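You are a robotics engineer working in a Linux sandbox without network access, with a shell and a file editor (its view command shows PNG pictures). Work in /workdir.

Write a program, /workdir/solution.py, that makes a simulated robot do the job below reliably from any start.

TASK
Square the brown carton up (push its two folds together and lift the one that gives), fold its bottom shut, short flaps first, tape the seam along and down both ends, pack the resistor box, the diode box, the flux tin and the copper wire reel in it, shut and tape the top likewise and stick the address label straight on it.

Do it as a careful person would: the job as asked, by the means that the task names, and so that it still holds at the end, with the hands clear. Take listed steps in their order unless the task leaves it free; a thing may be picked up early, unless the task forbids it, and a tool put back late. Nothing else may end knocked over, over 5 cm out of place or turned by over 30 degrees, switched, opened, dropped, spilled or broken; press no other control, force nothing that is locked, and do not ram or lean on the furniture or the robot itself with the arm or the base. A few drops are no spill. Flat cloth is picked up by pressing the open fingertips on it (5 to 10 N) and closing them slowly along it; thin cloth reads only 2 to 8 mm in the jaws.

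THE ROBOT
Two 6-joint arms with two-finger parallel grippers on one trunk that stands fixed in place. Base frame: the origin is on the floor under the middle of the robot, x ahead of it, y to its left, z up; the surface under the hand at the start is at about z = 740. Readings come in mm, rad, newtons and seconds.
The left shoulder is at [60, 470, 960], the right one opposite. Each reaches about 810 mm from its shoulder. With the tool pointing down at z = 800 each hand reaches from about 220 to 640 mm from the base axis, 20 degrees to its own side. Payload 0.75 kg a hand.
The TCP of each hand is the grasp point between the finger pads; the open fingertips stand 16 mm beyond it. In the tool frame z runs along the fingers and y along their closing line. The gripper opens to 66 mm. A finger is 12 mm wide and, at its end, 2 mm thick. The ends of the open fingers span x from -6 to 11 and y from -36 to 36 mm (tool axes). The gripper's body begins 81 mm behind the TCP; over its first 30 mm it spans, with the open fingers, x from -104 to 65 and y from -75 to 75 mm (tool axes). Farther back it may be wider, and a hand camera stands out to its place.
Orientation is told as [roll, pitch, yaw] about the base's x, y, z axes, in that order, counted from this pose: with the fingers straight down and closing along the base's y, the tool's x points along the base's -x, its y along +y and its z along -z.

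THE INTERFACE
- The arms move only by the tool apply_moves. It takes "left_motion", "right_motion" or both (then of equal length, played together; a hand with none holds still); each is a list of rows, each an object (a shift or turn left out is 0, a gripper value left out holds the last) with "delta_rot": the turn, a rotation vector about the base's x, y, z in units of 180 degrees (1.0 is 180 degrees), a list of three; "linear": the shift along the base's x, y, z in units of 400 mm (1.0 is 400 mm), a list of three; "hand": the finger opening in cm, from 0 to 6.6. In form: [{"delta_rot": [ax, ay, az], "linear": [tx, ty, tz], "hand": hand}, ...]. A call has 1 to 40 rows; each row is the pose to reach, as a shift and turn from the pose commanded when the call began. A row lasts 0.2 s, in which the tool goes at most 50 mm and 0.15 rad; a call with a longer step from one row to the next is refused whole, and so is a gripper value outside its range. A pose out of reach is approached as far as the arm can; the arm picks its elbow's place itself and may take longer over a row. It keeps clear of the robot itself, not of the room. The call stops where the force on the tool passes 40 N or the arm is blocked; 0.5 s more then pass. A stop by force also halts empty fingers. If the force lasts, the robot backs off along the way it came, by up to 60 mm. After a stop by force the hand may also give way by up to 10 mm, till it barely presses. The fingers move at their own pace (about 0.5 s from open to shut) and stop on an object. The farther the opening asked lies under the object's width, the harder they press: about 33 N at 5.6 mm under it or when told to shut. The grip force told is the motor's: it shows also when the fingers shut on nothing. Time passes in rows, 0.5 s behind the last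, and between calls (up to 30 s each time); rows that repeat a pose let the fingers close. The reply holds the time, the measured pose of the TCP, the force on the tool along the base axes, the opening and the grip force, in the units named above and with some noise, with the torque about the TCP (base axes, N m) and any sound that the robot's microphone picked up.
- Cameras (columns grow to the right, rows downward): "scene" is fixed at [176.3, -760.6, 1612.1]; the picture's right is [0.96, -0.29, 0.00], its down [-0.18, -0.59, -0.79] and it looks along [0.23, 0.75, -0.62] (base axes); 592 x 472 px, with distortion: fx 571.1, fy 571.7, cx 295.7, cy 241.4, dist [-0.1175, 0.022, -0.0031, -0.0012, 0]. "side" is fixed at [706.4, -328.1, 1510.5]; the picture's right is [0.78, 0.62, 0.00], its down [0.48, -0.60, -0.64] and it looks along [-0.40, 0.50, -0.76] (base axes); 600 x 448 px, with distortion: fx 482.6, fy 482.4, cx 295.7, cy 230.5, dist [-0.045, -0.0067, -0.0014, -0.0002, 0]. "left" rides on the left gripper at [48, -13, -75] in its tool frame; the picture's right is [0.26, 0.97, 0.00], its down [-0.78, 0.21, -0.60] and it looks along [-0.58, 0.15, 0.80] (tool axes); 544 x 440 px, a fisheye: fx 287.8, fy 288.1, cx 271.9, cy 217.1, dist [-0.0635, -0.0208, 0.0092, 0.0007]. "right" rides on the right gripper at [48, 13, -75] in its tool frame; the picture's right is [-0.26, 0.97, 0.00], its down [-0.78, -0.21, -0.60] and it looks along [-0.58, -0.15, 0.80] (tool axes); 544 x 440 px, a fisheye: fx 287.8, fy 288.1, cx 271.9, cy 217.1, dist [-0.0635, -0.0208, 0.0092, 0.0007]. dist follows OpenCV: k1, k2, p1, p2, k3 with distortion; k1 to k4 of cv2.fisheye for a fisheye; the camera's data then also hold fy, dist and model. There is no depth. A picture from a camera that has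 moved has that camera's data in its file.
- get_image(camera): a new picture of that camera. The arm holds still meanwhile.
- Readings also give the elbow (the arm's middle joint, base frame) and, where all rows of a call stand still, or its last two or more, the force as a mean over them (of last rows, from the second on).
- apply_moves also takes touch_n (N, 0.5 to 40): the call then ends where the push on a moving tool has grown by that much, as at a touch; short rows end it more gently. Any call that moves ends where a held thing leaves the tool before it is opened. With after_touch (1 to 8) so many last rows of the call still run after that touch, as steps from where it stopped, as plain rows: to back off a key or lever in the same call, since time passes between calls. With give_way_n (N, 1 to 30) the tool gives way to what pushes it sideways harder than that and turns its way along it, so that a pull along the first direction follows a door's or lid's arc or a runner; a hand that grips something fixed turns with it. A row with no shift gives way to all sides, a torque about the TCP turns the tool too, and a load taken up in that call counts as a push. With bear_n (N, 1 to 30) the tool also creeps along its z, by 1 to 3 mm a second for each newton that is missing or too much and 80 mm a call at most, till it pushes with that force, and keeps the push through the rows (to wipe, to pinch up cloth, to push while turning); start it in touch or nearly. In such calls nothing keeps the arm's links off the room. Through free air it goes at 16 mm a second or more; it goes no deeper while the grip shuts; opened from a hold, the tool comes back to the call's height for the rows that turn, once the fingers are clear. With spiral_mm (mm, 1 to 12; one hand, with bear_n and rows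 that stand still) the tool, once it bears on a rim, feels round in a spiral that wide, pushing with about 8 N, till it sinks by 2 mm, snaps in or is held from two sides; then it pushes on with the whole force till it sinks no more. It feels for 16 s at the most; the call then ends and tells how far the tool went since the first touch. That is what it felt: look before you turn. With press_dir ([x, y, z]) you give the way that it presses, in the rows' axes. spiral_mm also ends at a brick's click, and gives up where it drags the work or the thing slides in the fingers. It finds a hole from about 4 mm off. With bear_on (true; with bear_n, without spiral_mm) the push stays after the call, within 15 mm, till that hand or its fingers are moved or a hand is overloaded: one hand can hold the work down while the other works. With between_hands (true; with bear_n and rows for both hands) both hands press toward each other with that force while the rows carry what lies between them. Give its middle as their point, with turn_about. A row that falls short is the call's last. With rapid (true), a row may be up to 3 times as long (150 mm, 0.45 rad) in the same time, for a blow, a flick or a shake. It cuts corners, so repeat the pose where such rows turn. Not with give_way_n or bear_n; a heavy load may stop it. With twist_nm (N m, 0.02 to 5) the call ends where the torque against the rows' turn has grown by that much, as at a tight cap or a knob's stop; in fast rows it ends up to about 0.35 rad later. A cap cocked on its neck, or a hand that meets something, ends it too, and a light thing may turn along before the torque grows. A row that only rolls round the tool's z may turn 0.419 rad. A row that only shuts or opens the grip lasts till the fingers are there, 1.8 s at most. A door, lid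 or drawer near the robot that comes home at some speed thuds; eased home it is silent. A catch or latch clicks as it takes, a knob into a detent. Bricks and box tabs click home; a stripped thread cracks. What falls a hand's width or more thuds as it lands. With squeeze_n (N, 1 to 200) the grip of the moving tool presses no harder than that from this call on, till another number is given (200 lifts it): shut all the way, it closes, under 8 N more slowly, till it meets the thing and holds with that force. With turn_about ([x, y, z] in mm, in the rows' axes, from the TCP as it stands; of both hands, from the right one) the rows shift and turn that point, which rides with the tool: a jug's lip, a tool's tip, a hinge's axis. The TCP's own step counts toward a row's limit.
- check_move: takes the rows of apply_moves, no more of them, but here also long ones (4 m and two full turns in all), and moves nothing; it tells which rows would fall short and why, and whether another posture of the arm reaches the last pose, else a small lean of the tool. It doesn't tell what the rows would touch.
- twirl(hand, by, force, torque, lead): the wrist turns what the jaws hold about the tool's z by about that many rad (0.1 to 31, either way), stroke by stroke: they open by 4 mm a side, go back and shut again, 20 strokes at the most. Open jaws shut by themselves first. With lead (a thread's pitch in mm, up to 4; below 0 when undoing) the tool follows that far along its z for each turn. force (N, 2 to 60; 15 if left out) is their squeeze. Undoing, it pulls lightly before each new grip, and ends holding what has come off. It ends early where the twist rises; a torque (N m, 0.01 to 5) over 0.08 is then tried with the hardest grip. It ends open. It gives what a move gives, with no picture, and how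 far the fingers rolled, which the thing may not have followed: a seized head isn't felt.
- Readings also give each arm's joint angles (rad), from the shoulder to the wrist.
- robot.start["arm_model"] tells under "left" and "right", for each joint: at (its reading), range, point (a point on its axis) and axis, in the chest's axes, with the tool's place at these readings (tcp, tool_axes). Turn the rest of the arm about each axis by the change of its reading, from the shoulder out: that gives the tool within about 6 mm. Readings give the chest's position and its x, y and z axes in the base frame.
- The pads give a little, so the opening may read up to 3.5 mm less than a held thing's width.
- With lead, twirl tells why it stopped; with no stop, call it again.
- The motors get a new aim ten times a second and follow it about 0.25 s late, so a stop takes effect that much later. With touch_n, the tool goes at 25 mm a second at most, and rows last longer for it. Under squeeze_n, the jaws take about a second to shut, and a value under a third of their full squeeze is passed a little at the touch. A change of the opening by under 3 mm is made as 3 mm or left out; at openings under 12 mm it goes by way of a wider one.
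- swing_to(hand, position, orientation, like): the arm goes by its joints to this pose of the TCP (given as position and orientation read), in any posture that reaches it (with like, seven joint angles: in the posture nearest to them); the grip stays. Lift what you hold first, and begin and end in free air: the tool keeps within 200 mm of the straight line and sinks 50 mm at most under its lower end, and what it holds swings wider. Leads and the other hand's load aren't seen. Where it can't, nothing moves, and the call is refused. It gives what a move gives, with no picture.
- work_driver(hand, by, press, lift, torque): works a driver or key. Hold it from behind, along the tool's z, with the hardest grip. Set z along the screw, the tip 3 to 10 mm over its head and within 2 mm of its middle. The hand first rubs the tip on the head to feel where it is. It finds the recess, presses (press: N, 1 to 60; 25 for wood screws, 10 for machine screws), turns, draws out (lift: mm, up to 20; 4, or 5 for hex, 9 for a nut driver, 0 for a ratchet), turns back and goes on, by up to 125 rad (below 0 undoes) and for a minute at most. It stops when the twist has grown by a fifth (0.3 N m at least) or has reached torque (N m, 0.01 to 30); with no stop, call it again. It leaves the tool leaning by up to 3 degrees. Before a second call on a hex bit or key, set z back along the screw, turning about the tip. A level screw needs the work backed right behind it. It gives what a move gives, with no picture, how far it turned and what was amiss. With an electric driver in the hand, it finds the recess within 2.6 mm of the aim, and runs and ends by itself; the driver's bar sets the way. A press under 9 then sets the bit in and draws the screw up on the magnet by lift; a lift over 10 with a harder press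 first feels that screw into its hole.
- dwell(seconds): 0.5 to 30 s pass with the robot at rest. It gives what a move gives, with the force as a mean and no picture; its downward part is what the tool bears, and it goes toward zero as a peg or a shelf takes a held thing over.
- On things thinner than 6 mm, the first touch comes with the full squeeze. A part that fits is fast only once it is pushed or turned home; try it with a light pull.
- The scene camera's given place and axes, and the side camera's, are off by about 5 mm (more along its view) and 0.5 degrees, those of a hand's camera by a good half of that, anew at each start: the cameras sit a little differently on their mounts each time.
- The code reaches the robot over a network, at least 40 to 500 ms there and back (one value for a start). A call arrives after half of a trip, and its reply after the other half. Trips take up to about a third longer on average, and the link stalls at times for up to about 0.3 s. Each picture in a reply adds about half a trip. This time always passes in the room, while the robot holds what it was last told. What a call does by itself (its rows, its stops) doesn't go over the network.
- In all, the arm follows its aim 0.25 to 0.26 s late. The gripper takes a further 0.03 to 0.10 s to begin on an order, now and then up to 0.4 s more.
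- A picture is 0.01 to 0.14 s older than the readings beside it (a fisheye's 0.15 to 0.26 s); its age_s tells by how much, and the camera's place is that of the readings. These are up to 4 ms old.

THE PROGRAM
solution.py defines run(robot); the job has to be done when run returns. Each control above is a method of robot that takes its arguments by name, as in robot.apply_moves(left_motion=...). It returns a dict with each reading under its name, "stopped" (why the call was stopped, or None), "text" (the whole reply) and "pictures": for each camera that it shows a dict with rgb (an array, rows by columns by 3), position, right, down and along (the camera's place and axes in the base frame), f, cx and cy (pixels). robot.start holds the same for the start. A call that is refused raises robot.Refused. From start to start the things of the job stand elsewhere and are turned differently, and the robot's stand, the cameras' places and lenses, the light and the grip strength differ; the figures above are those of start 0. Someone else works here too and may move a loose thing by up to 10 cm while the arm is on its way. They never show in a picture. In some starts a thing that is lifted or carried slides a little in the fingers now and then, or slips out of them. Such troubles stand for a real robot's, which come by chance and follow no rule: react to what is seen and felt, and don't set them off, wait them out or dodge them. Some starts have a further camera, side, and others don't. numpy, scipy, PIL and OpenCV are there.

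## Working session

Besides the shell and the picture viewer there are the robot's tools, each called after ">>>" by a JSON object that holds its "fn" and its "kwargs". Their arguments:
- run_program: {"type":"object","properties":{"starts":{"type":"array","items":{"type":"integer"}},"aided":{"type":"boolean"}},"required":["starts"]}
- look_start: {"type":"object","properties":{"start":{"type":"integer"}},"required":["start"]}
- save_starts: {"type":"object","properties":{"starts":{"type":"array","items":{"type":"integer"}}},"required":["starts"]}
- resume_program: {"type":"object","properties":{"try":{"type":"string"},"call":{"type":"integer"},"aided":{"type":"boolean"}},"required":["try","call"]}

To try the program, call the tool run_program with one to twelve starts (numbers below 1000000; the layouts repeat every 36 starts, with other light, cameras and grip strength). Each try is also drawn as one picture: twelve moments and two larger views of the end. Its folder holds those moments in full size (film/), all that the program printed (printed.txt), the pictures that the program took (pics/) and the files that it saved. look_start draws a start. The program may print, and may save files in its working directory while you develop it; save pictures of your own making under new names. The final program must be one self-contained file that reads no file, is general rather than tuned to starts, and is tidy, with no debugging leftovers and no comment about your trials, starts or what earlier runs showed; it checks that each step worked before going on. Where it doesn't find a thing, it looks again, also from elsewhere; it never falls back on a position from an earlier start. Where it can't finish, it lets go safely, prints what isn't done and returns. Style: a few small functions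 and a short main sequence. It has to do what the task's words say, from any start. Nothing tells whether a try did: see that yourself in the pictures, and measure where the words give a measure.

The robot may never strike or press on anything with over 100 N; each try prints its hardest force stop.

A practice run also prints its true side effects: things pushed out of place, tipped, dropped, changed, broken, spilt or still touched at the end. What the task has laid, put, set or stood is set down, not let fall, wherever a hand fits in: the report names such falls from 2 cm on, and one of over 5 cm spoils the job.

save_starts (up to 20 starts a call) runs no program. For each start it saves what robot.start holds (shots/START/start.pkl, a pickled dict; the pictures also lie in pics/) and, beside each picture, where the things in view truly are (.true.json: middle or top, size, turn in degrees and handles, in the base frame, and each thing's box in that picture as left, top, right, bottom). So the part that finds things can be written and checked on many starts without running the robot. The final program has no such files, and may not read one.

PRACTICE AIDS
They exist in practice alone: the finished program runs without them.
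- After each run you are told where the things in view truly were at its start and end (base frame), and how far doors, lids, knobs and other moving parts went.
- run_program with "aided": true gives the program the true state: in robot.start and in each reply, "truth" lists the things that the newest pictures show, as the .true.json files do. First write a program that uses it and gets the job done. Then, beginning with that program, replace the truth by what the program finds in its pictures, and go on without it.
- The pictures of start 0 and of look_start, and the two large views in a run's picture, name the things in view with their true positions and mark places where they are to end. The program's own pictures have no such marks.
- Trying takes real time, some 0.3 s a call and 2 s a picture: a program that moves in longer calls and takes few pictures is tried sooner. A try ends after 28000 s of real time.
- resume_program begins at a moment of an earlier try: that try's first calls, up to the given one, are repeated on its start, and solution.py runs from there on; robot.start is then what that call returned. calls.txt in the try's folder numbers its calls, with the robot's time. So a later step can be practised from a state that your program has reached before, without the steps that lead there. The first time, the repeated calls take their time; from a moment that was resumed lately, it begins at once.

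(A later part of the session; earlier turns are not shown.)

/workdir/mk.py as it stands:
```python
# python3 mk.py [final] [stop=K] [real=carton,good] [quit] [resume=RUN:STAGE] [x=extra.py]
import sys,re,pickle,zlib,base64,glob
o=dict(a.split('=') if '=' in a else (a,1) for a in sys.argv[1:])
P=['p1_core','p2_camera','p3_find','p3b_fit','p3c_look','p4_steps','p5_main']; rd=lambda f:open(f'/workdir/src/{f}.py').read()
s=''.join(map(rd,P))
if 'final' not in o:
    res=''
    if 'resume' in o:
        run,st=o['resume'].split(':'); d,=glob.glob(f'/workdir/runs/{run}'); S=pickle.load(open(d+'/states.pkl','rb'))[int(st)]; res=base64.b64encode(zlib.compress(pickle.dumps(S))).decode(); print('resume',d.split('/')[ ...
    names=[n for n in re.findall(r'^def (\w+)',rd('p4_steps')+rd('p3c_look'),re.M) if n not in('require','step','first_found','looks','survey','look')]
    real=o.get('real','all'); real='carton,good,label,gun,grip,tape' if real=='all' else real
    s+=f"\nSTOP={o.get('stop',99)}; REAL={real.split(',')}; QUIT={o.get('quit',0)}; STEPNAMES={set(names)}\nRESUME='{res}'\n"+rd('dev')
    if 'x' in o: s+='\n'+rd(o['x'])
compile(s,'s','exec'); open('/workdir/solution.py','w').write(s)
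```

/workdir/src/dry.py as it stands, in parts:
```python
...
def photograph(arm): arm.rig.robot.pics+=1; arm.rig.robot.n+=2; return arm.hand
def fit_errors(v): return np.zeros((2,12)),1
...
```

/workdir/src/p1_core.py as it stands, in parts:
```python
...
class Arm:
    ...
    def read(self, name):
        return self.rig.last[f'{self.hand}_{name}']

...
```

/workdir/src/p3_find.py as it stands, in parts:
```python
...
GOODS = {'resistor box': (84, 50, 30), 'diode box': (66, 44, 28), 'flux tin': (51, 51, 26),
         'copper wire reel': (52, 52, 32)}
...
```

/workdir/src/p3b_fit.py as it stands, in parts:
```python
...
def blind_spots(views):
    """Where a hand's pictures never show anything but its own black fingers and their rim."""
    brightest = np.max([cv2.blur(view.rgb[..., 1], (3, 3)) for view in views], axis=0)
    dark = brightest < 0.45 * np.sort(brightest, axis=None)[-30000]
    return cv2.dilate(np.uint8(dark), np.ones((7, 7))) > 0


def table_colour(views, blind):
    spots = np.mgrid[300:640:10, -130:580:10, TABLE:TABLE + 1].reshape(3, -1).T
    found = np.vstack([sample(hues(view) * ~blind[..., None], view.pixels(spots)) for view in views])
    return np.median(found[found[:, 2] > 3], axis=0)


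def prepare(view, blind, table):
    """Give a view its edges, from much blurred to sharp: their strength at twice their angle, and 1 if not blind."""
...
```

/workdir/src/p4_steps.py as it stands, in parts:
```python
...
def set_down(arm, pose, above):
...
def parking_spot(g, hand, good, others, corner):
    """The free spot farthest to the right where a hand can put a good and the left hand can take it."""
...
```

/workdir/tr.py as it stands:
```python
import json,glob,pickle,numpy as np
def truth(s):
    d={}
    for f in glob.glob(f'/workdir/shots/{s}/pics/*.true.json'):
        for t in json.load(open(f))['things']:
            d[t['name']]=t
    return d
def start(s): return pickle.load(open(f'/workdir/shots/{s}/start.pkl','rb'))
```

```bash
cd /workdir; cat src/dev.py src/dry.py; cat off.py ed.py d.sh
```

```text
# ================================================================ DEV HARNESS
import pickle, base64, zlib, sys, time
LOG, STATES, CALLS = [], {}, [0]
I = lambda v: ','.join('%d' % round(x) for x in v)
def say(*a):
    with open('dev.txt', 'a') as f: print('%d' % CALLS[0], *a, file=f)
def whence():
    f = sys._getframe(); o = []
    while f:
        n = f.f_code.co_name
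        if n in STEPNAMES and n not in o: o.append(n)
        f = f.f_back
    return '/'.join(o[::-1])
_call = Rig.call
def call(self, name, **a):
    CALLS[0] += 1
    _call(self, name, **a)
    t = self.last['text']
    if name != 'get_image' and name != 'dwell':
        extra = ' '.join(l for l in t.split('\n') if 'heard' in l or 'out of reach' in l)
        say('   .', whence(), 't%d' % self.last['t'], *['%s %s e%s F%s w%.0f' % (h[0], I(a_.tip()), I(a_.error()[:3]), I(a_.read('ft_force')), a_.width())
            for h, a_ in self.arms.items() if h + '_motion' in a or a.get('hand') == h], self.last['stopped'] or '', extra)
Rig.call = call
_photograph = photograph
def photograph(arm):
    v = _photograph(arm); v.truth = {t['name']: t for t in arm.rig.last.get('truth', [])}
    v.record = dict(hand=v.hand, q=v.q, picture=arm.rig.last['pictures'][arm.hand], offsets=arm.offsets, mount=arm.mount, call=CALLS[0], width=arm.width(),
                    other={h: (a.joints() + a.offsets, a.width()) for h, a in arm.rig.arms.items()})
    if 'calibrate' in whence(): LOG.append(dict(kind='cal', views=[v.record]))
    return v
def truths(g, views, enough):
    T = {}
    for v in views: T.update(v.truth)
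    for c in ('side', 'scene'):
        if enough(T) or not AIDED[0]: break
        if c in CAMS: g.call('get_image', camera=c); T.update({t['name']: t for t in g.last['truth']})
    return T
def plain(x):
    if isinstance(x, Place): return ('Place', x.p, x.yaw, x.shape)
    if isinstance(x, dict): return {k: plain(v) for k, v in x.items()}
    return x
def rich(x):
    if isinstance(x, tuple) and len(x) == 4 and isinstance(x[0], str): return Place(x[1], x[2], **x[3])
    if isinstance(x, dict): return {k: rich(v) for k, v in x.items()}
    return x
def show(x):
    if x is None: return 'None'
    if isinstance(x, Place): return '%s y%.0f ' % (I(x.p), x.yaw) + ' '.join(k[0] + (v if isinstance(v, str) else '%d' % v) for k, v in x.shape.items() if k != 'size')
    if isinstance(x, tuple): return 'a%.0f %s' % (x[0], I(x[1]))
    return str(x)
WALLS = ('front', 'back', 'left', 'right')
def wall_centres(T):
    ax = [-vec(*T[k]['axis']) for k in ('brown carton left wall', 'brown carton right wall', 'brown carton back wall') if k in T]
    if not ax: return None, {}
    a = ax[0] / norm(ax[0]); C = {}
    for w in WALLS:
        t = T.get('brown carton' if w == 'front' else f'brown carton {w} wall')
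        if t: C[w] = vec(*t['centre']); continue
        for end, s in (('top', 1), ('bottom', -1)):
            t = T.get(f'brown carton {w} {end} flap')
            if t: C[w] = vec(*t['pivot']) - s * a * (51 if w in ('front', 'back') else 47)
    return a, C
def true_carton(g, views):
    def enough(T):
        a, C = wall_centres(T)
        return len(C) == 4 and (sum('top flap' in k for k in T) == 4 or sum('bottom flap' in k for k in T) == 4)
    T = truths(g, views, enough); a, C = wall_centres(T)
    if len(C) < 3: return None, T
    for w, o, p, q in (('front', 'back', 'left', 'right'), ('back', 'front', 'left', 'right'), ('left', 'right', 'front', 'back'), ('right', 'left', 'front', 'back')):
        if w not in C: C[w] = C[p] + C[q] - C[o]
    c = sum(C.values()) / 4; u = C['left'] - C['right']; u /= norm(u)
    lie = 'standing' if abs(a[2]) > .7 else 'on end' if abs(u[2]) > .7 else 'lying'
    d = u if lie == 'standing' else a; yaw = np.degrees(np.arctan2(d[1], d[0])); ref = 25 if lie == 'standing' else 0
    yaw = (yaw - ref + 90) % 180 - 90 + ref; F = turn(Z, yaw) @ LIES[lie]; up = 'top' if a @ F[:, 2] > 0 else 'bottom'; low = 'bottom' if up == 'top' else 'top'
    loc = {w: (C[w] - c) @ F for w in WALLS}; names = {}
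    names['near'], names['far'] = sorted(('left', 'right'), key=lambda w: loc[w][0]); names['right'], names['left'] = sorted(('front', 'back'), key=lambda w: loc[w][1])
    w = loc[names['left']] - loc[names['right']]; th = next(180 - T[k]['now'] if 'back' in k else T[k]['now'] for k in ('brown carton right wall', 'brown carton left wall', 'brown carton back wall') if k in T)
    shear = th if (w[0] > 0) == (th < 90) else 180 - th
    prior = g.carton.shape if g.carton else {}
    flaps = {k: T.get(f'brown carton {w} {up} flap', {'now': prior.get(k, 0)})['now'] for k, w in names.items()}
    tilt = np.degrees(np.arccos(min(1, abs((a if lie == 'standing' else u if lie == 'on end' else np.cross(a, u))[2]))))
    return carton_at(c, yaw, lie=lie, shear=shear, closed=up == 'top', **flaps, tilt=tilt), T
def true_good(g, name, views):
    T = truths(g, views, lambda T: name in T); t = T.get(name)
    return t and Place(t['centre'], t['yaw'], size=GOODS[name]), T
def true_label(g, views):
    T = truths(g, views, lambda T: 'address label' in T); t = T.get('address label')
    return t and Place(t['centre'], t['yaw'] + 90), T
def true_gun(g, views):
    T = truths(g, views, lambda T: 'red tape gun' in T); t = T.get('red tape gun')
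    return Place(t['centre'], t['yaw']) if t else g.gun, T
def true_grip(g, view):
    T = truths(g, [view], lambda T: 'red tape gun' in T); t = T.get('red tape gun'); p, R = g.left.pose()
    if not t: return None, T
    c, h = (vec(*t['centre']) - p) @ R, (vec(*t['handles'][0]) - p) @ R; d = c - h
    a = np.degrees(np.arctan2(d[2], -d[0])); b = np.degrees(np.arcsin(d[1] / norm(d)) - np.arctan2(17, 93))
    return (a, c + gun_axes(a) @ turn(Z, b) @ (142.5, -51.5, 0)), T
def wrap(kind):
    real, true = globals().get('fit_' + kind), globals()['true_' + kind]
    def fit(g, *a):
        views = a[-1] if isinstance(a[-1], list) else [a[-1]]; prior = plain(dict(seen=g.seen, carton=g.carton, known=g.known, gun=g.gun, grip=g.grip, label=g.label))
        t0 = time.process_time(); got = real(g, *a) if kind in REAL else None; dt = time.process_time() - t0
        t, T = true(g, *a) if AIDED[0] else (None, {})
        LOG.append(dict(kind=kind, args=a[:-1], views=[v.record for v in views], prior=prior, true=plain(t), T=T, got=plain(got), where=whence(), call=CALLS[0]))
        say(whence(), kind, *a[:-1], 'TRUE', show(t), *(['GOT', show(got), 'q' + I(100 * np.array(QUALITY)), '%.1fs' % dt] if kind in REAL else []))
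        return got if kind in REAL else t
    globals()['fit_' + kind] = fit
for kind in ('carton', 'good', 'label', 'gun', 'grip'): wrap(kind)
_print = print
def print(*a, file=None, **k):
    if file is None: say('PRINT', *a); _print(CALLS[0], *a, **k)
    else: _print(*a, file=file, **k)
AIDED, CAMS, FAILS = [True], ['scene'], []
def state(g):
    return dict(g={k: plain(getattr(g, k)) for k in vars(g) if k not in ('robot', 'last', 'arms', 'left', 'right', 'survey', 'taken')}, cams=CAMS,
                arms={h: {k: v for k, v in vars(a).items() if k != 'rig'} for h, a in g.arms.items()}, call=CALLS[0])
_roll_tape = roll_tape
def roll_tape(g, box):
    n = CALLS[0]; _roll_tape(g, box); print('rips', [l.count('rip') for l in open('dev.txt') if ' . ' in l and 'roll_tape' in l and int(l.split()[0]) > n and 'rip' in l])
_tape_seen = tape_seen
def tape_seen(box, views):
    r = _tape_seen(box, views); LOG.append(dict(kind='tape', views=[v.record for v in views], true=plain(box), where=whence(), call=CALLS[0])); return r
_untaped = untaped
def untaped(g):
    r = _untaped(g); print('bare', r); return r if 'tape' in REAL else []
def run(robot):
    g = Rig(robot); AIDED[0] = 'truth' in robot.start; first = 0
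    try:
        if RESUME:
            S = pickle.loads(zlib.decompress(base64.b64decode(RESUME))); first = S['stage']; CALLS[0] = S['call']; CAMS[:] = S['cams']
            vars(g).update(rich(S['g']))
            for h, d in S['arms'].items(): vars(g.arms[h]).update(d)
        else:
            CAMS[:] = list(robot.start['pictures'])
            for arm in g.arms.values(): arm.anchor()
        for k, stage in enumerate(STAGES):
            if k < first: continue
            STATES[k] = dict(state(g), stage=k); STATES[k] = pickle.loads(pickle.dumps(STATES[k])); say('STAGE', k, stage, 't%d' % g.last['t'])
            if k == STOP: break
            eval(stage)
        else: g.travel({}); print('DONE t%d' % g.last['t'])
    except (Setback, Unfinished) as what:
        print('Not done:', what, 'stage', k)
        if not QUIT: withdraw(g)
    finally:
        pickle.dump(STATES, open('states.pkl', 'wb')); pickle.dump(LOG, open('log.pkl', 'wb'))
SHUT = ['fold_shorts(g)', 'fold_longs(g)', 'tape(g)']
STAGES = (['calibrate(g)', 'clear_table(g)', 'square_up(g)', 'stand_on_top(g)', 'push_shorts_singly(g)'] + SHUT + ['tip_over(g)', 'stand_on_bottom(g)', 'pack_all(g)'] + SHUT + ['stick_label(g)'])
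_withdraw = withdraw
def withdraw(g):
    FAILS.append(1)
    if len(FAILS) == QUIT: raise Unfinished('QUIT')
    _withdraw(g)
# offline kinematic dry run: python3 src/dry.py layout [verbose]
import sys,time; sys.path.insert(0,'/workdir')
for f in ('p1_core','p2_camera','p3_find','p3b_fit','p3c_look','p4_steps','p5_main'): exec(compile(open(f'/workdir/src/{f}.py').read(),f,'exec'))
from tr import truth,start
import pickle
np.set_printoptions(precision=2,suppress=True,linewidth=170)
def where():
    f=sys._getframe(); o=[]
    while f:
        if f.f_code.co_filename in('p4_steps','p3c_look') and f.f_code.co_name not in('attempt','<lambda>','first_found','looks'): o.append(f.f_code.co_name)
        if f.f_code.co_name=='travel' and 'travel' not in o: o.append('travel')
        f=f.f_back
    return '/'.join(o[::-1])
class Fake:
    class Refused(Exception): pass
    def __init__(s,n):
        st=start(n); s.q={h:np.delete(st[h+'_joint angles'],2) for h in HANDS}; s.w={h:66 for h in HANDS}; s.t=0; s.n=0; s.worst={}; s.start=s.reply(); s.T=truth(n); s.pics=0
        T=s.T; pl=[t for k,t in T.items() if 'black banana' in k]; s.dx=50*(n in(17,24,29))-50*(n==15); s.dy=50*(n in (11,12,14,16,24,26,29,31,32))
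    def reply(s):
        r=dict(stopped=None,text='heard: rip, rip',t=s.t)
        for h in HANDS:
            p,R=forward(h,s.q[h]); r.update({h+'_position':p,h+'_orientation':Rotation.from_matrix(R@DOWN).as_euler('xyz'),h+'_joint angles':np.insert(s.q[h],2,0),h+'_gripper_width':s.w[h]})
        return r
    def note(s,k,v): key=(where(),k); s.worst[key]=min(s.worst.get(key,1e9),v)
    def check(s,hs):
        B={h:arm_balls(h,s.q[h]) for h in HANDS}; a,b=B.values(); s.note('gap',(norm(a[:,None,:3]-b[:,:3])-a[:,None,3]-b[:,3]).min()+10)
        for h in hs:
            b=B[h]; body=np.vstack([b[:15],b[17:19],b[21:]]); g=s.g
            s.note(h[0]+'lim',200*leeway(s.q[h])); s.note(h[0]+'wall',(640+s.dy-b[:,1]-b[:,3]).min()); s.note(h[0]+'card',((670+s.dx+np.maximum(b[:,2]-740,0)*.4-b[:,0])*.93-b[:,3]).min())
            s.note(h[0]+'plate',clearance(b[:-2],[(vec(0,0,700),np.eye(3),vec(150,600,133))]+BASES)); s.note(h[0]+'table',(body[:,2]-body[:,3]-740).min()); s.note(h[0]+'rear',b[23,0]+80)
            if g.label: s.note(h[0]+'feeder',clearance(b,fixtures(g)))
            goods=[block_of(p) for k,p in g.known.items() if k in GOODS]
            if goods and not any(k in where() for k in('park','pack')): s.note(h[0]+'goods',clearance(b,goods)+5)
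            if g.carton and ('travel' in where() or 'label' in where() or 'pick' in where() or 'gun' in where()): s.note(h[0]+'carton',clearance(b if 'travel' in where() else body,g.blocks))
    def apply_moves(s,**m):
        s.n+=1; base={k[:-7]:forward(k[:-7],s.q[k[:-7]]) for k in m}
        for rows in zip(*m.values()):
            for h,r in zip(base,rows):
                q=inverse(h,(base[h][0]+400*vec(*r['linear']),cv2.Rodrigues(np.pi*vec(*r['delta_rot']))[0]@base[h][1]),s.q[h][4]); s.note(h[0]+'jump',100*(.6-abs(q-s.q[h]).max())); s.q[h]=q
                if 'hand' in r: s.w[h]=max(10*r['hand'],(22 if 'gun' in where() or 'roll' in where() else 48 if 'pick' in where() else 4))
            s.t+=.2; s.check(base)
        s.t+=.8; return s.reply()
    def swing_to(s,hand,position,orientation,like): s.n+=1; s.t+=2; s.q[hand]=inverse(hand,(vec(*position),Rotation.from_euler('xyz',orientation).as_matrix()@DOWN),like[5]); return s.reply()
    def dwell(s,seconds): s.n+=1; s.t+=seconds; return s.reply()
def photograph(arm): arm.rig.robot.pics+=1; arm.rig.robot.n+=2; return arm.hand
def fit_errors(v): return np.zeros((2,12)),1
def fit_good(g,name,v):
    t=g.robot.T.get(name,{'centre':[300,0,755],'yaw':90}); return g.known.get(name) or Place(t['centre'],t['yaw'],size=GOODS[name])
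def fit_label(g,v): t=g.robot.T['address label']; return Place(t['centre'],t['yaw']+90)
def fit_gun(g,v): t=g.robot.T.get('red tape gun',{'centre':[443+g.robot.dx,550+g.robot.dy,769],'yaw':0}); return Place(t['centre'],t['yaw'])
def fit_grip(g,v): return hanging(122)
def fit_carton(g,v):
    if g.carton: return g.carton.shifted()
    t=g.robot.T['brown carton inside']; yaw=t['yaw']+90; return carton_at(vec(*t['top'][:2],745)+turn(Z,yaw)@(45,-75,0),yaw,lie='lying',shear=2)
def tape_seen(b,v): return np.ones(19,bool)
_pf=press_folds
def press_folds(*a): return 0*_pf(*a)
_slide=slide
def slide(arm,a,b,f):
    _slide(arm,a,b,f); g=arm.rig
    if f==6:
        n=min(g.known,key=lambda n:norm(g.known[n].p-a[0])); g.known[n]=Place(g.known[n].p+b[0]-a[0],g.known[n].yaw,**g.known[n].shape); print(' RAKE',n[0],arm.hand[0],end='')
_park=park
def park(g,name,c):
    b=g.known[name]; r=_park(g,name,c); a=g.known[name]
    if a is not b or not r: print(' ',name[0],'%d,%d'%tuple(b.p[:2]),'>%d,%d,%d'%(*a.p[:2],a.yaw) if r else 'NOROOM',end='')
    return r
_Rig=Rig
def Rig(robot): robot.g=_Rig(robot); return robot.g
def rooms(g):
    o=[]; g.carton=carton_at((355,285,792.5),5,closed=True,left=-50,right=-50)
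    while g.known:
        r,n=max((best_grasp(LEFT,g.known[n],obstacles(g,n))[0],n) for n in GOODS if n in g.known); o.append('%s%d%s'%(n[0],r,'WAY'*int(in_the_way(g,outline(g.known[n],0))))); del g.known[n]
    print(' |',*o,end='')
if len(sys.argv)>2 and sys.argv[2]=='park': JOB=JOB[1:2]+(rooms,)
elif len(sys.argv)>2: JOB=JOB[1:]
for n in eval('('+sys.argv[1]+',)'):
    r=Fake(n); t=time.time(); print(n,end=''); run(r); print('  calls',r.n,'pics',r.pics,'t',round(r.t),'cpu',round(time.time()-t)); by={}
    for (w,k),v in r.worst.items():
        if v<12 and not(k.endswith('carton') and v>0): by.setdefault(w,[]).append('%s %d'%(k,v))
    for w,l in by.items(): print('     ',w,':',', '.join(l))
# offline helpers: from off import *
import sys,pickle,glob,time,numpy as np
np.set_printoptions(precision=1,suppress=True,linewidth=170)
for f in ('p1_core','p2_camera','p3_find','p3b_fit'): exec(compile(open(f'/workdir/src/{f}.py').read(),f,'exec'))
def log(run): return pickle.load(open(glob.glob(f'/workdir/runs/{run}/log.pkl')[0],'rb'))
def view(r):
    v=View(r['hand'],r['q'],r['picture']).correct(r['offsets'],r['mount']); v.rec=r; return v
def rich(x):
    if isinstance(x,tuple) and len(x)==4 and isinstance(x[0],str): return Place(x[1],x[2],**x[3])
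    if isinstance(x,dict): return {k:rich(v) for k,v in x.items()}
    return x
def mont(ims,cols,name='a',scale=1):
    ims=[cv2.resize(np.ascontiguousarray(i),None,fx=scale,fy=scale,interpolation=cv2.INTER_AREA if scale<1 else cv2.INTER_CUBIC) if scale!=1 else i for i in ims]
    while len(ims)%cols: ims.append(0*ims[0])
    cv2.imwrite(f'/workdir/v/{name}.png',np.vstack([np.hstack(ims[i:i+cols]) for i in range(0,len(ims),cols)])[...,::-1])
def line(im,v,a,b,col=(0,255,0),s=1):
    P=v.pixels(np.linspace(a,b,12)); cv2.polylines(im,[np.int32(((P+.5)*s-.5)*16)],False,col,1,cv2.LINE_AA,4)
def ortho(v,G,z,hx,hy,s=1):
    u,w=np.meshgrid(np.arange(-hx,hx,1/s)+.5/s,np.arange(hy,-hy,-1/s)-.5/s)
    return sample(v.rgb,v.pixels(G.p+np.stack([u,w,0*u+z],-1)@G.R.T)).copy()
import types,os
RUNS=[d.split('/')[-1] for d in sorted(glob.glob('/workdir/runs/0[89]*')+glob.glob('/workdir/runs/1*')) if os.path.exists(d+'/log.pkl') and d.split('/')[-1]>='085']
def blinds(L):
    B={}
    for h in HANDS:
        vs=[view(e['views'][0]) for e in L[:20] if e['views'][0]['hand']==h]; b=blind_spots(vs)
        B[h]=b,table_colour(vs,b)
    return B
def prep(e,B):
    vs=[view(r) for r in e['views']]
    for v in vs: prepare(v,*B[v.hand])
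    g=types.SimpleNamespace(**rich(e.get('prior',{}))); return g,vs
def sh(x):
    if x is None: return 'None'
    if isinstance(x,tuple): return 'a%.0f %s'%(x[0],x[1])
    return '%s y%.0f '%(x.p.round().astype(int),x.yaw)+' '.join(k[0]+(v[:2] if isinstance(v,str) else '%d'%v) for k,v in x.shape.items() if k not in('size','closed','tilt'))
def draw(im,v,pieces,col,s=1):
    for P in v.pixels(pieces): cv2.polylines(im,[np.int32(((P+.5)*s-.5)*16)],False,col,1,cv2.LINE_AA,4)
def drawbox(im,v,box,col,s=1):
    pl=carton_plates(box.shape); pc=in_sight(box.local(v.p),strokes(edges_of(pl)),pl); draw(im,v,box.p+pc@box.R.T,col,s)
def big(v,s): return cv2.resize(v.rgb,None,fx=s,fy=s,interpolation=cv2.INTER_CUBIC)
# from ed import *; f('p4_steps'); sub(a,b); between(a,b,new); save()
S={}
def f(name): save(); S['p']=f'/workdir/src/{name}.py'; S['s']=open(S['p']).read()
def sub(a,b,n=1):
    c=S['s'].count(a); assert c>=1,('missing',a); assert n==0 or c==n,('count',c,a)
    S['s']=S['s'].replace(a,b)
def between(a,b,new):
    s=S['s']; i=s.index(a); j=s.index(b,i) if b else len(s); S['s']=s[:i]+new+s[j:]
def save():
    if S: open(S['p'],'w').write(S['s'])
#!/bin/bash
# d.sh RUN START FROM TO [grep -v pattern]
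awk -v a=$3 -v b=$4 '$1>=a && $1<=b' /workdir/runs/$1_start$2/dev.txt | sed -E 's/ +\. / /; s/(clear_table|square_up|pack_all|stand_on_top|stand_on_bottom)\///; s/ +$//' | cut -c1-170
```

```bash
cd /workdir; python3 - <<'E'
s=open('src/dry.py').read()
s=s.replace("def fit_errors(v)","def prepare(v,*a): return v\ndef blind_spots(v): return np.zeros(1,bool)\ndef table_colour(v,b): return 0\ndef fit_errors(v)")
s=s.replace("def photograph(arm): arm.rig.robot.pics+=1; arm.rig.robot.n+=2; return arm.hand","def photograph(arm): arm.rig.robot.pics+=1; arm.rig.robot.n+=2; arm.blind=np.zeros(1,bool); return arm")
open('src/dry.py','w').write(s)
E
python3 src/dry.py 13 x 2>&1 | tail -40; python3 mk.py quit=4
```

```text
13 RAKE d lmove the diode box out of the way: it is not where it was put
move the diode box out of the way: it is not where it was put
move the diode box out of the way: it is not where it was put
Not done: move the diode box out of the way, and all that comes after it.
  calls 145 pics 20 t 210 cpu 3
      clear_table/find_carton/<genexpr>/travel : rlim 7
      clear_table/park/set_down : lfeeder 3
```

```bash
cd /workdir; python3 - <<'E'
s=open('src/dry.py').read()
s=s.replace("_park=park\n","_ps=parking_spot\nLAST=[None]\ndef parking_spot(*a): LAST[0]=_ps(*a); return LAST[0]\n_sd=set_down\ndef set_down(arm,p,above):\n    _sd(arm,p,above); g=arm.rig\n    if above==110: g.known[next(n for n in GOODS if GOODS[n]==LAST[0].shape['size'])]=LAST[0]\n_park=park\n")
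open('src/dry.py','w').write(s)
E
python3 src/dry.py 13 x 2>&1 | tail -40
```

```text
13 RAKE d l  d 450,29 >440,-18,-60  calls 724 pics 86 t 1304 cpu 10
      clear_table/find_carton/<genexpr>/travel : rlim 7
      clear_table/park/set_down : lfeeder 3
      square_up/cage_folds : ltable 0, rtable -7, rfeeder 11
      square_up/pop/press_folds : ltable -11
      pack_all/pack/pick : lfeeder 4
      shut/fold_shorts/push_shorts/fold : rlim 7
      shut/tape/line_up/steer : rfeeder 6
      stick_label/take_label : rfeeder -5
      stick_label/lay_label : rcarton -14
```

>>> {"fn": "run_program", "kwargs": {"starts": [1,2,3,4,5,6], "aided": true}}

```text
start 1: the program ran to its end; ended at 1950 s after 856 calls; force stops 1, the hardest at 47 N; side effects: none; picture: runs/090_start1/film.png
truly, at the start (base frame, mm): resistor box middle [595.0, 183.0, 755.0], turned -86.0 degrees; brown carton inside top [376.0, 333.0, 818.0], turned -88.0 degrees; diode box middle [393.0, -93.0, 754.0], turned -174.0 degrees; flux tin middle [307.0, 23.0, 753.0], turned -7.0 degrees; copper wire reel middle [471.0, 22.0, 756.0], turned -63.0 degrees; address label middle [575.0, -29.0, 815.0], turned -92.0 degrees; brown carton left bottom flap middle [335.0, 367.0, 748.0], turned to 0.0 degrees (shut 90.0, open 0.0); brown carton front bottom flap middle [332.0, 332.0, 742.0], turned to 0.0 degrees (shut 90.0, open 0.0); brown carton left wall middle [420.0, 370.0, 748.0], turned to 2.0 degrees (shut 90.0, open 0.0); wiring chart middle [687.0, -390.0, 894.0], turned -90.0 degrees; brown carton left top flap middle [505.0, 372.0, 748.0], turned to 0.0 degrees (shut 90.0, open 0.0); brown carton front top flap middle [510.0, 337.0, 742.0], turned to 0.0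 degrees (shut 90.0, open 0.0); brown carton back bottom flap middle [336.0, 182.0, 751.0], turned to 0.0 degrees (shut 90.0, open 0.0); brown carton back wall middle [425.0, 185.0, 751.0], turned to 178.0 degrees (shut 90.0, open 0.0); red tape gun middle [498.0, 543.0, 769.0], turned -2.0 degrees; brown carton right bottom flap middle [341.0, 147.0, 744.0], turned to -0.0 degrees (shut 90.0, open 0.0)
truly, at the end (base frame, mm): brown carton middle [423.0, 124.0, 792.0], turned -146.0 degrees; address label middle [575.0, -29.0, 815.0], turned -92.0 degrees; red tape gun middle [574.0, 443.0, 827.0], turned -29.0 degrees; black banana plug middle [329.0, -192.0, 746.0], turned 90.0 degrees; green banana plug middle [298.0, -225.0, 746.0], turned 90.0 degrees; red banana plug middle [360.0, -227.0, 746.0], turned 90.0 degrees; brown carton left wall middle [469.0, 249.0, 792.0], turned to 87.4 degrees (shut 90.0, open 0.0); blue banana plug middle [391.0, -189.0, 746.0], turned 90.0 degrees; yellow banana plug middle [422.0, -223.0, 746.0], turned 90.0 degrees; brown carton back wall middle [331.0, 247.0, 792.0], turned to 92.6 degrees (shut 90.0, open 0.0); brown carton back top flap middle [353.0, 216.0, 843.0], turned to 90.3 degrees (shut 90.0, open 0.0); brown carton front top flap middle [402.0, 156.0, 843.0], turned to 90.5 degrees (shut 90.0, open 0.0); brown carton right top flap middle [315.0, 145.0, 834.0], turned to 97.6 degrees (shut 90.0, open 0.0); brown carton right wall middle [285.0, 123.0, 792.0], turned to 87.4 degrees (shut 90.0, open 0.0); label feeder middle [601.0, -30.0, 777.0], turned -92.0 degrees
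truly, parts that move: brown carton left bottom flap turns from 90 (shut) to 0 (open) degrees: 0 at the start, 0 to 165.2 on the way, 89.7 at the end; brown carton front bottom flap turns from 90 (shut) to 0 (open) degrees: 0 at the start, -1.5 to 90.6 on the way, 90 at the end; brown carton left wall turns from 90 (shut) to 0 (open) degrees: 2 at the start, 2 to 135 on the way, 87.4 at the end; brown carton left top flap turns from 90 (shut) to 0 (open) degrees: 0 at the start, -9.5 to 164.5 on the way, 98.8 at the end; brown carton front top flap turns from 90 (shut) to 0 (open) degrees: 0 at the start, -96.1 to 90.5 on the way, 90.5 at the end; brown carton back bottom flap turns from 90 (shut) to 0 (open) degrees: 0 at the start, -7.5 to 90.6 on the way, 90 at the end; brown carton back wall turns from 90 (shut) to 0 (open) degrees: 178 at the start, 45 to 178 on the way, 92.6 at the end; brown carton right bottom flap turns from 90 (shut) to 0 (open) degrees: -0 at the start, -0 to 168.5 on the way, 89.7 at the end
99 move the diode box out of the way: it is not in the fingers
367 rips [3, 1, 1, 6, 2, 1]
376 tape the seam: stopped in row 37 (left hand): the force on the tool passed its limit at 47 N (the readings are from after the stop); the commanded pose is now the measured one
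452 rips [3, 1, 2, 6, 2, 2]
476 bare []
727 fold the short flaps: they spring back
847 rips [1, 3, 1, 2, 5, 2, 1, 2]
856 tape the seam: stopped in row 32 (left hand): the held thing left the tool; the commanded pose is now the measured one
856 Not done: QUIT stage 13

start 2: the program ran to its end; ended at 1741 s after 860 calls; force stops 0; side effects: pc carton back top is still touched; pc carton front top is still touched; picture: runs/090_start2/film.png
truly, at the start (base frame, mm): resistor box middle [321.0, 31.0, 755.0], turned 27.0 degrees; brown carton inside top [405.0, 357.0, 818.0], turned -88.0 degrees; diode box middle [442.0, 46.0, 754.0], turned -68.0 degrees; flux tin middle [444.0, -86.0, 753.0], turned -33.0 degrees; copper wire reel middle [354.0, -105.0, 756.0], turned 40.0 degrees; address label middle [545.0, -37.0, 815.0], turned -79.0 degrees; brown carton left bottom flap middle [363.0, 391.0, 748.0], turned to 0.0 degrees (shut 90.0, open 0.0); brown carton left wall middle [448.0, 393.0, 748.0], turned to 2.0 degrees (shut 90.0, open 0.0); brown carton front bottom flap middle [360.0, 355.0, 742.0], turned to 0.0 degrees (shut 90.0, open 0.0); red tape gun middle [456.0, 549.0, 769.0], turned -1.0 degrees; brown carton left top flap middle [533.0, 395.0, 748.0], turned to 0.0 degrees (shut 90.0, open 0.0); brown carton front top flap middle [538.0, 360.0, 742.0], turned to 0.0 degrees (shut 90.0, open 0.0); black banana plug middle [329.0, -192.0, 746.0], turned 90.0 degrees; blue banana plug middle [391.0, -189.0, 746.0], turned 90.0 degrees; brown carton right bottom flap middle [369.0, 171.0, 744.0], turned to -0.0 degrees (shut 90.0, open 0.0); green banana plug middle [298.0, -225.0, 746.0], turned 90.0 degrees
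truly, at the end (base frame, mm): brown carton middle [422.0, 128.0, 792.0], turned -145.0 degrees; address label middle [545.0, -37.0, 815.0], turned -79.0 degrees; brown carton back top flap middle [350.0, 219.0, 843.0], turned to 90.6 degrees (shut 90.0, open 0.0); brown carton front top flap middle [400.0, 160.0, 843.0], turned to 90.5 degrees (shut 90.0, open 0.0); brown carton right top flap middle [314.0, 147.0, 832.0], turned to 100.7 degrees (shut 90.0, open 0.0); brown carton left top flap middle [437.0, 231.0, 835.0], turned to 96.7 degrees (shut 90.0, open 0.0); brown carton back wall middle [328.0, 250.0, 792.0], turned to 92.6 degrees (shut 90.0, open 0.0); brown carton right wall middle [284.0, 125.0, 792.0], turned to 87.4 degrees (shut 90.0, open 0.0); brown carton left wall middle [467.0, 254.0, 792.0], turned to 87.4 degrees (shut 90.0, open 0.0); red tape gun middle [529.0, 503.0, 827.0], turned -26.0 degrees; label feeder middle [570.0, -32.0, 777.0], turned -79.0 degrees; blue banana plug middle [391.0, -189.0, 746.0], turned 90.0 degrees; black banana plug middle [329.0, -192.0, 746.0], turned 90.0 degrees; red banana plug middle [360.0, -227.0, 746.0], turned 90.0 degrees; yellow banana plug middle [422.0, -223.0, 746.0], turned 90.0 degrees; green banana plug middle [298.0, -225.0, 746.0], turned 90.0 degrees
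truly, parts that move: brown carton left bottom flap turns from 90 (shut) to 0 (open) degrees: 0 at the start, 0 to 164.7 on the way, 89.7 at the end; brown carton left wall turns from 90 (shut) to 0 (open) degrees: 2 at the start, 2 to 135 on the way, 87.4 at the end; brown carton front bottom flap turns from 90 (shut) to 0 (open) degrees: 0 at the start, -1.5 to 90.6 on the way, 90 at the end; brown carton left top flap turns from 90 (shut) to 0 (open) degrees: 0 at the start, -6.3 to 169.5 on the way, 96.7 at the end; brown carton front top flap turns from 90 (shut) to 0 (open) degrees: 0 at the start, -103.1 to 90.5 on the way, 90.5 at the end; brown carton right bottom flap turns from 90 (shut) to 0 (open) degrees: -0 at the start, -0 to 171 on the way, 89.7 at the end; brown carton back bottom flap turns from 90 (shut) to 0 (open) degrees: 0 at the start, -8.4 to 90.6 on the way, 90 at the end; brown carton right wall turns from 90 (shut) to 0 (open) degrees: 2 at the start, 2 to 135 on the way, 87.4 at the end
373 rips [3, 1, 1, 1, 5, 2, 2, 1]
397 bare []
554 pack the flux tin: stopped in row 4 (left hand): the held thing left the tool; the commanded pose is now the measured one
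788 rips [1, 2, 1, 2, 5, 2, 2, 1]
797 tape the seam: stopped in row 30 (left hand): the held thing left the tool; the commanded pose is now the measured one
828 tape the seam: the tape gun is not to be seen
860 tape the seam: the tape gun is not to be seen
860 Not done: QUIT stage 13

start 3: the program ran to its end; ended at 1132 s after 580 calls; force stops 1, the hardest at 40 N; side effects: none; picture: runs/090_start3/film.png
truly, at the start (base frame, mm): resistor box middle [330.0, 1.0, 755.0], turned -151.0 degrees; brown carton inside top [414.0, 334.0, 818.0], turned -96.0 degrees; diode box middle [479.0, 17.0, 754.0], turned -110.0 degrees; flux tin middle [473.0, -76.0, 753.0], turned 138.0 degrees; copper wire reel middle [341.0, -102.0, 756.0], turned 139.0 degrees; address label middle [584.0, -27.0, 815.0], turned -84.0 degrees; brown carton left bottom flap middle [377.0, 373.0, 748.0], turned to 0.0 degrees (shut 90.0, open 0.0); brown carton front bottom flap middle [370.0, 339.0, 742.0], turned to 0.0 degrees (shut 90.0, open 0.0); brown carton left wall middle [462.0, 364.0, 748.0], turned to 2.0 degrees (shut 90.0, open 0.0); brown carton back bottom flap middle [354.0, 190.0, 751.0], turned to 0.0 degrees (shut 90.0, open 0.0); brown carton back wall middle [442.0, 180.0, 751.0], turned to 178.0 degrees (shut 90.0, open 0.0); brown carton right bottom flap middle [354.0, 155.0, 744.0], turned to -0.0 degrees (shut 90.0, open 0.0); brown carton left top flap middle [546.0, 356.0, 748.0], turned to 0.0 degrees (shut 90.0, open 0.0); brown carton right wall middle [438.0, 145.0, 744.0], turned to 2.0 degrees (shut 90.0, open 0.0); brown carton front top flap middle [546.0, 320.0, 742.0], turned to 0.0 degrees (shut 90.0, open 0.0);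 brown carton back top flap middle [530.0, 171.0, 751.0], turned to 0.0 degrees (shut 90.0, open 0.0)
truly, at the end (base frame, mm): brown carton middle [433.0, 123.0, 866.0], turned 35.0 degrees; resistor box middle [401.0, -76.0, 755.0], turned -61.0 degrees; brown carton inside top [389.0, 185.0, 911.0], turned 35.0 degrees; diode box middle [479.0, 17.0, 754.0], turned -110.0 degrees; flux tin middle [473.0, -76.0, 753.0], turned 138.0 degrees; copper wire reel middle [340.0, -102.0, 756.0], turned 139.0 degrees; address label middle [584.0, -27.0, 815.0], turned -84.0 degrees; brown carton right bottom flap middle [449.0, 226.0, 906.0], turned to 99.8 degrees (shut 90.0, open 0.0); brown carton back bottom flap middle [364.0, 215.0, 917.0], turned to 90.5 degrees (shut 90.0, open 0.0); brown carton right wall middle [479.0, 249.0, 866.0], turned to 91.2 degrees (shut 90.0, open 0.0); brown carton front bottom flap middle [412.0, 154.0, 916.0], turned to 90.7 degrees (shut 90.0, open 0.0); brown carton back wall middle [342.0, 247.0, 866.0], turned to 88.8 degrees (shut 90.0, open 0.0); brown carton left bottom flap middle [327.0, 143.0, 907.0], turned to 99.0 degrees (shut 90.0, open 0.0); brown carton left wall middle [296.0, 121.0, 866.0], turned to 91.2 degrees (shut 90.0, open 0.0); brown carton right top flap middle [479.0, 249.0, 781.0], turned to 0.2 degrees (shut 90.0, open 0.0); brown carton back top flap middle [342.0, 247.0, 778.0], turned to -0.9 degrees (shut 90.0, open 0.0)
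truly, parts that move: brown carton left bottom flap turns from 90 (shut) to 0 (open) degrees: 0 at the start, 0 to 170.4 on the way, 99 at the end; brown carton front bottom flap turns from 90 (shut) to 0 (open) degrees: 0 at the start, -1.5 to 90.8 on the way, 90.7 at the end; brown carton left wall turns from 90 (shut) to 0 (open) degrees: 2 at the start, 2 to 135 on the way, 91.2 at the end; brown carton back bottom flap turns from 90 (shut) to 0 (open) degrees: 0 at the start, -7.7 to 90.8 on the way, 90.5 at the end; brown carton back wall turns from 90 (shut) to 0 (open) degrees: 178 at the start, 45 to 178 on the way, 88.8 at the end; brown carton right bottom flap turns from 90 (shut) to 0 (open) degrees: -0 at the start, -0 to 166.7 on the way, 99.8 at the end; brown carton left top flap turns from 90 (shut) to 0 (open) degrees: 0 at the start, -0.2 to 0 on the way, -0.2 at the end; brown carton right wall turns from 90 (shut) to 0 (open) degrees: 2 at the start, 2 to 135 on the way, 91.2 at the end
325 rips [3, 1]
337 tape the seam: stopped in row 8 (left hand): the force on the tool passed its limit at 40 N (the readings are from after the stop); the commanded pose is now the measured one
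443 rips [3, 1, 2, 5, 2]
470 bare [16 17 18]
470 tape the seam: the tape does not cover the seam and both ends
546 rips [3, 1, 2, 5, 2]
576 bare [16 17 18]
576 tape the seam: the tape does not cover the seam and both ends
580 Not done: tape the seam stage 7

start 4: the program ran to its end; ended at 914 s after 492 calls; force stops 1, the hardest at 52 N; side effects: none; picture: runs/090_start4/film.png
truly, at the start (base frame, mm): resistor box middle [323.0, 25.0, 755.0], turned 44.0 degrees; brown carton inside top [478.0, 351.0, 818.0], turned -113.0 degrees; diode box middle [432.0, 20.0, 754.0], turned -8.0 degrees; flux tin middle [405.0, -77.0, 753.0], turned 132.0 degrees; copper wire reel middle [312.0, -112.0, 756.0], turned -17.0 degrees; address label middle [579.0, -29.0, 815.0], turned -86.0 degrees; brown carton back bottom flap middle [378.0, 230.0, 751.0], turned to 0.0 degrees (shut 90.0, open 0.0); brown carton front bottom flap middle [437.0, 368.0, 742.0], turned to 0.0 degrees (shut 90.0, open 0.0); brown carton right bottom flap middle [368.0, 197.0, 744.0], turned to -0.0 degrees (shut 90.0, open 0.0); brown carton left bottom flap middle [454.0, 399.0, 748.0], turned to 0.0 degrees (shut 90.0, open 0.0); brown carton back wall middle [460.0, 196.0, 751.0], turned to 178.0 degrees (shut 90.0, open 0.0); black banana plug middle [329.0, -192.0, 746.0], turned 90.0 degrees; brown carton right wall middle [446.0, 163.0, 744.0], turned to 2.0 degrees (shut 90.0, open 0.0); blue banana plug middle [391.0, -189.0, 746.0], turned 90.0 degrees; brown carton left wall middle [533.0, 366.0, 748.0], turned to 2.0 degrees (shut 90.0, open 0.0); green banana plug middle [298.0, -225.0, 746.0], turned 90.0 degrees
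truly, at the end (base frame, mm): brown carton middle [418.0, 122.0, 866.0], turned 36.0 degrees; resistor box middle [324.0, -33.0, 755.0], turned -91.0 degrees; brown carton inside top [374.0, 184.0, 911.0], turned 36.0 degrees; diode box middle [432.0, 20.0, 754.0], turned -8.0 degrees; flux tin middle [405.0, -77.0, 753.0], turned 132.0 degrees; copper wire reel middle [312.0, -112.0, 756.0], turned -17.0 degrees; address label middle [579.0, -29.0, 815.0], turned -86.0 degrees; brown carton left bottom flap middle [317.0, 142.0, 910.0], turned to 95.1 degrees (shut 90.0, open 0.0); brown carton front bottom flap middle [396.0, 153.0, 917.0], turned to 90.4 degrees (shut 90.0, open 0.0); brown carton back bottom flap middle [356.0, 219.0, 917.0], turned to 90.5 degrees (shut 90.0, open 0.0); brown carton left wall middle [285.0, 121.0, 866.0], turned to 87.5 degrees (shut 90.0, open 0.0); brown carton right bottom flap middle [436.0, 231.0, 909.0], turned to 97.0 degrees (shut 90.0, open 0.0); red tape gun middle [452.0, 539.0, 769.0], turned 4.0 degrees; brown carton back wall middle [334.0, 251.0, 866.0], turned to 92.5 degrees (shut 90.0, open 0.0); brown carton right wall middle [467.0, 251.0, 866.0], turned to 87.5 degrees (shut 90.0, open 0.0); brown carton left top flap middle [285.0, 121.0, 782.0], turned to 0.0 degrees (shut 90.0, open 0.0)
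truly, parts that move: brown carton back bottom flap turns from 90 (shut) to 0 (open) degrees: 0 at the start, -6 to 90.5 on the way, 90.5 at the end; brown carton front bottom flap turns from 90 (shut) to 0 (open) degrees: 0 at the start, -1.2 to 90.4 on the way, 90.4 at the end; brown carton right bottom flap turns from 90 (shut) to 0 (open) degrees: -0 at the start, -0 to 167.2 on the way, 97 at the end; brown carton left bottom flap turns from 90 (shut) to 0 (open) degrees: 0 at the start, 0 to 172 on the way, 95.1 at the end; brown carton back wall turns from 90 (shut) to 0 (open) degrees: 178 at the start, 45 to 178 on the way, 92.5 at the end; brown carton right wall turns from 90 (shut) to 0 (open) degrees: 2 at the start, 2 to 135 on the way, 87.5 at the end; brown carton left wall turns from 90 (shut) to 0 (open) degrees: 2 at the start, 2 to 135 on the way, 87.5 at the end; brown carton right top flap turns from 90 (shut) to 0 (open) degrees: -0 at the start, -0 to -0 on the way, -0 at the end
334 rips [1, 1, 2, 6, 2, 1]
344 tape the seam: stopped in row 36 (left hand): the force on the tool passed its limit at 52 N (the readings are from after the stop); the commanded pose is now the measured one
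410 tape the seam: the tape does not catch
479 tape the seam: the tape does not catch
492 Not done: tape the seam stage 7

start 5: the program ran to its end; ended at 1094 s after 534 calls; force stops 0; side effects: none; picture: runs/090_start5/film.png
truly, at the start (base frame, mm): resistor box middle [307.0, 37.0, 755.0], turned -112.0 degrees; brown carton inside top [440.0, 340.0, 818.0], turned -86.0 degrees; diode box middle [459.0, 19.0, 754.0], turned -171.0 degrees; flux tin middle [458.0, -86.0, 753.0], turned 157.0 degrees; copper wire reel middle [367.0, -68.0, 756.0], turned -128.0 degrees; address label middle [551.0, -7.0, 815.0], turned -94.0 degrees; brown carton left bottom flap middle [397.0, 373.0, 748.0], turned to 0.0 degrees (shut 90.0, open 0.0); brown carton front bottom flap middle [396.0, 337.0, 742.0], turned to 0.0 degrees (shut 90.0, open 0.0); brown carton left wall middle [482.0, 378.0, 748.0], turned to 2.0 degrees (shut 90.0, open 0.0); red tape gun middle [439.0, 554.0, 769.0], turned 1.0 degrees; black banana plug middle [329.0, -191.0, 746.0], turned 90.0 degrees; brown carton back bottom flap middle [406.0, 188.0, 751.0], turned to 0.0 degrees (shut 90.0, open 0.0); blue banana plug middle [391.0, -188.0, 746.0], turned 90.0 degrees; green banana plug middle [298.0, -224.0, 746.0], turned 90.0 degrees; brown carton left top flap middle [567.0, 384.0, 748.0], turned to 0.0 degrees (shut 90.0, open 0.0); red banana plug middle [360.0, -226.0, 746.0], turned 90.0 degrees
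truly, at the end (base frame, mm): brown carton middle [414.0, 125.0, 866.0], turned 35.0 degrees; resistor box middle [304.0, -22.0, 755.0], turned -90.0 degrees; brown carton inside top [370.0, 188.0, 911.0], turned 35.0 degrees; diode box middle [459.0, 19.0, 754.0], turned -171.0 degrees; flux tin middle [458.0, -86.0, 753.0], turned 157.0 degrees; copper wire reel middle [367.0, -68.0, 756.0], turned -128.0 degrees; address label middle [551.0, -7.0, 815.0], turned -94.0 degrees; brown carton front bottom flap middle [393.0, 156.0, 917.0], turned to 90.6 degrees (shut 90.0, open 0.0); brown carton left bottom flap middle [313.0, 146.0, 906.0], turned to 101.4 degrees (shut 90.0, open 0.0); brown carton back bottom flap middle [354.0, 223.0, 917.0], turned to 90.6 degrees (shut 90.0, open 0.0); brown carton left wall middle [281.0, 126.0, 866.0], turned to 87.4 degrees (shut 90.0, open 0.0); brown carton right bottom flap middle [433.0, 234.0, 907.0], turned to 99.6 degrees (shut 90.0, open 0.0); brown carton back wall middle [332.0, 255.0, 866.0], turned to 92.6 degrees (shut 90.0, open 0.0); red tape gun middle [446.0, 549.0, 769.0], turned 1.0 degrees; brown carton right wall middle [465.0, 254.0, 866.0], turned to 87.4 degrees (shut 90.0, open 0.0); brown carton left top flap middle [281.0, 126.0, 782.0], turned to 0.0 degrees (shut 90.0, open 0.0)
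truly, parts that move: brown carton left bottom flap turns from 90 (shut) to 0 (open) degrees: 0 at the start, 0 to 170.4 on the way, 101.4 at the end; brown carton front bottom flap turns from 90 (shut) to 0 (open) degrees: 0 at the start, -1.5 to 90.6 on the way, 90.6 at the end; brown carton left wall turns from 90 (shut) to 0 (open) degrees: 2 at the start, 2 to 135 on the way, 87.4 at the end; brown carton back bottom flap turns from 90 (shut) to 0 (open) degrees: 0 at the start, -5.8 to 90.6 on the way, 90.6 at the end; brown carton left top flap turns from 90 (shut) to 0 (open) degrees: 0 at the start, 0 to 0 on the way, 0 at the end; brown carton right wall turns from 90 (shut) to 0 (open) degrees: 2 at the start, 2 to 135 on the way, 87.4 at the end; brown carton back wall turns from 90 (shut) to 0 (open) degrees: 178 at the start, 45 to 178 on the way, 92.6 at the end; brown carton back top flap turns from 90 (shut) to 0 (open) degrees: 0 at the start, -2.3 to 1.8 on the way, -0.8 at the end
341 rips [1, 1, 2, 5, 2, 1]
369 bare [0 1]
369 tape the seam: the tape does not cover the seam and both ends
439 rips [1, 1, 2, 6, 2, 1]
468 bare [0 1]
468 tape the seam: the tape does not cover the seam and both ends
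521 tape the seam: the tape does not catch
534 Not done: tape the seam stage 7

start 6: the program ran to its end; ended at 1089 s after 561 calls; force stops 3, the hardest at 52 N; side effects: pc gun is still touched; picture: runs/090_start6/film.png
truly, at the start (base frame, mm): resistor box middle [318.0, 26.0, 755.0], turned 92.0 degrees; brown carton inside top [477.0, 347.0, 818.0], turned -119.0 degrees; diode box middle [444.0, 30.0, 754.0], turned -112.0 degrees; flux tin middle [475.0, -75.0, 753.0], turned 89.0 degrees; copper wire reel middle [330.0, -96.0, 756.0], turned -98.0 degrees; address label middle [556.0, 4.0, 815.0], turned -93.0 degrees; brown carton left bottom flap middle [459.0, 397.0, 748.0], turned to 0.0 degrees (shut 90.0, open 0.0); brown carton front bottom flap middle [439.0, 368.0, 742.0], turned to 0.0 degrees (shut 90.0, open 0.0); brown carton left wall middle [533.0, 356.0, 748.0], turned to 2.0 degrees (shut 90.0, open 0.0); brown carton back bottom flap middle [366.0, 237.0, 751.0], turned to 0.0 degrees (shut 90.0, open 0.0); red tape gun middle [429.0, 548.0, 769.0], turned 4.0 degrees; brown carton back wall middle [444.0, 194.0, 751.0], turned to 178.0 degrees (shut 90.0, open 0.0); brown carton left top flap middle [608.0, 314.0, 748.0], turned to 0.0 degrees (shut 90.0, open 0.0); brown carton right bottom flap middle [352.0, 205.0, 744.0], turned to -0.0 degrees (shut 90.0, open 0.0); brown carton front top flap middle [594.0, 282.0, 742.0], turned to 0.0 degrees (shut 90.0, open 0.0); brown carton right wall middle [426.0, 163.0, 744.0], turned to 2.0 degrees (shut 90.0, open 0.0)
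truly, at the end (base frame, mm): brown carton middle [428.0, 123.0, 866.0], turned 33.0 degrees; resistor box middle [401.0, -100.0, 755.0], turned 91.0 degrees; brown carton inside top [386.0, 187.0, 911.0], turned 33.0 degrees; diode box middle [438.0, -9.0, 754.0], turned -60.0 degrees; flux tin middle [475.0, -75.0, 753.0], turned 89.0 degrees; copper wire reel middle [330.0, -96.0, 756.0], turned -98.0 degrees; address label middle [556.0, 4.0, 815.0], turned -93.0 degrees; red tape gun middle [394.0, 508.0, 876.0], turned -86.0 degrees; black banana plug middle [329.0, -192.0, 746.0], turned 90.0 degrees; green banana plug middle [298.0, -225.0, 746.0], turned 90.0 degrees; red banana plug middle [360.0, -227.0, 746.0], turned 90.0 degrees; brown carton back wall middle [349.0, 255.0, 866.0], turned to 92.6 degrees (shut 90.0, open 0.0); blue banana plug middle [391.0, -189.0, 746.0], turned 90.0 degrees; brown carton back bottom flap middle [370.0, 223.0, 917.0], turned to 90.3 degrees (shut 90.0, open 0.0); brown carton right bottom flap middle [450.0, 230.0, 908.0], turned to 97.8 degrees (shut 90.0, open 0.0); yellow banana plug middle [422.0, -223.0, 746.0], turned 90.0 degrees
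truly, parts that move: brown carton left bottom flap turns from 90 (shut) to 0 (open) degrees: 0 at the start, 0 to 162.9 on the way, 95.2 at the end; brown carton front bottom flap turns from 90 (shut) to 0 (open) degrees: 0 at the start, -1.5 to 90.4 on the way, 90.4 at the end; brown carton left wall turns from 90 (shut) to 0 (open) degrees: 2 at the start, 2 to 135 on the way, 87.4 at the end; brown carton back bottom flap turns from 90 (shut) to 0 (open) degrees: 0 at the start, -6.2 to 90.6 on the way, 90.3 at the end; brown carton back wall turns from 90 (shut) to 0 (open) degrees: 178 at the start, 45 to 178 on the way, 92.6 at the end; brown carton left top flap turns from 90 (shut) to 0 (open) degrees: 0 at the start, 0 to 0 on the way, 0 at the end; brown carton right bottom flap turns from 90 (shut) to 0 (open) degrees: -0 at the start, -0 to 167.1 on the way, 97.8 at the end; brown carton front top flap turns from 90 (shut) to 0 (open) degrees: 0 at the start, -2.2 to 4.3 on the way, 2 at the end
352 rips [1, 2, 1, 2, 6, 2, 1, 1]
362 tape the seam: stopped in row 37 (left hand): the force on the tool passed its limit at 52 N (the readings are from after the stop); the commanded pose is now the measured one
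449 rips [1, 2, 1, 2, 6, 2, 1]
460 tape the seam: stopped in row 37 (left hand): the force on the tool passed its limit at 46 N (the readings are from after the stop); the commanded pose is now the measured one
546 rips [1, 3, 1, 2, 6, 2, 1]
554 tape the seam: stopped in row 36 (left hand): the force on the tool passed its limit at 49 N (the readings are from after the stop); the commanded pose is now the measured one
557 while letting go: stopped in row 3 (left hand): the held thing left the tool; the commanded pose is now the measured one
561 Not done: tape the seam stage 7
```

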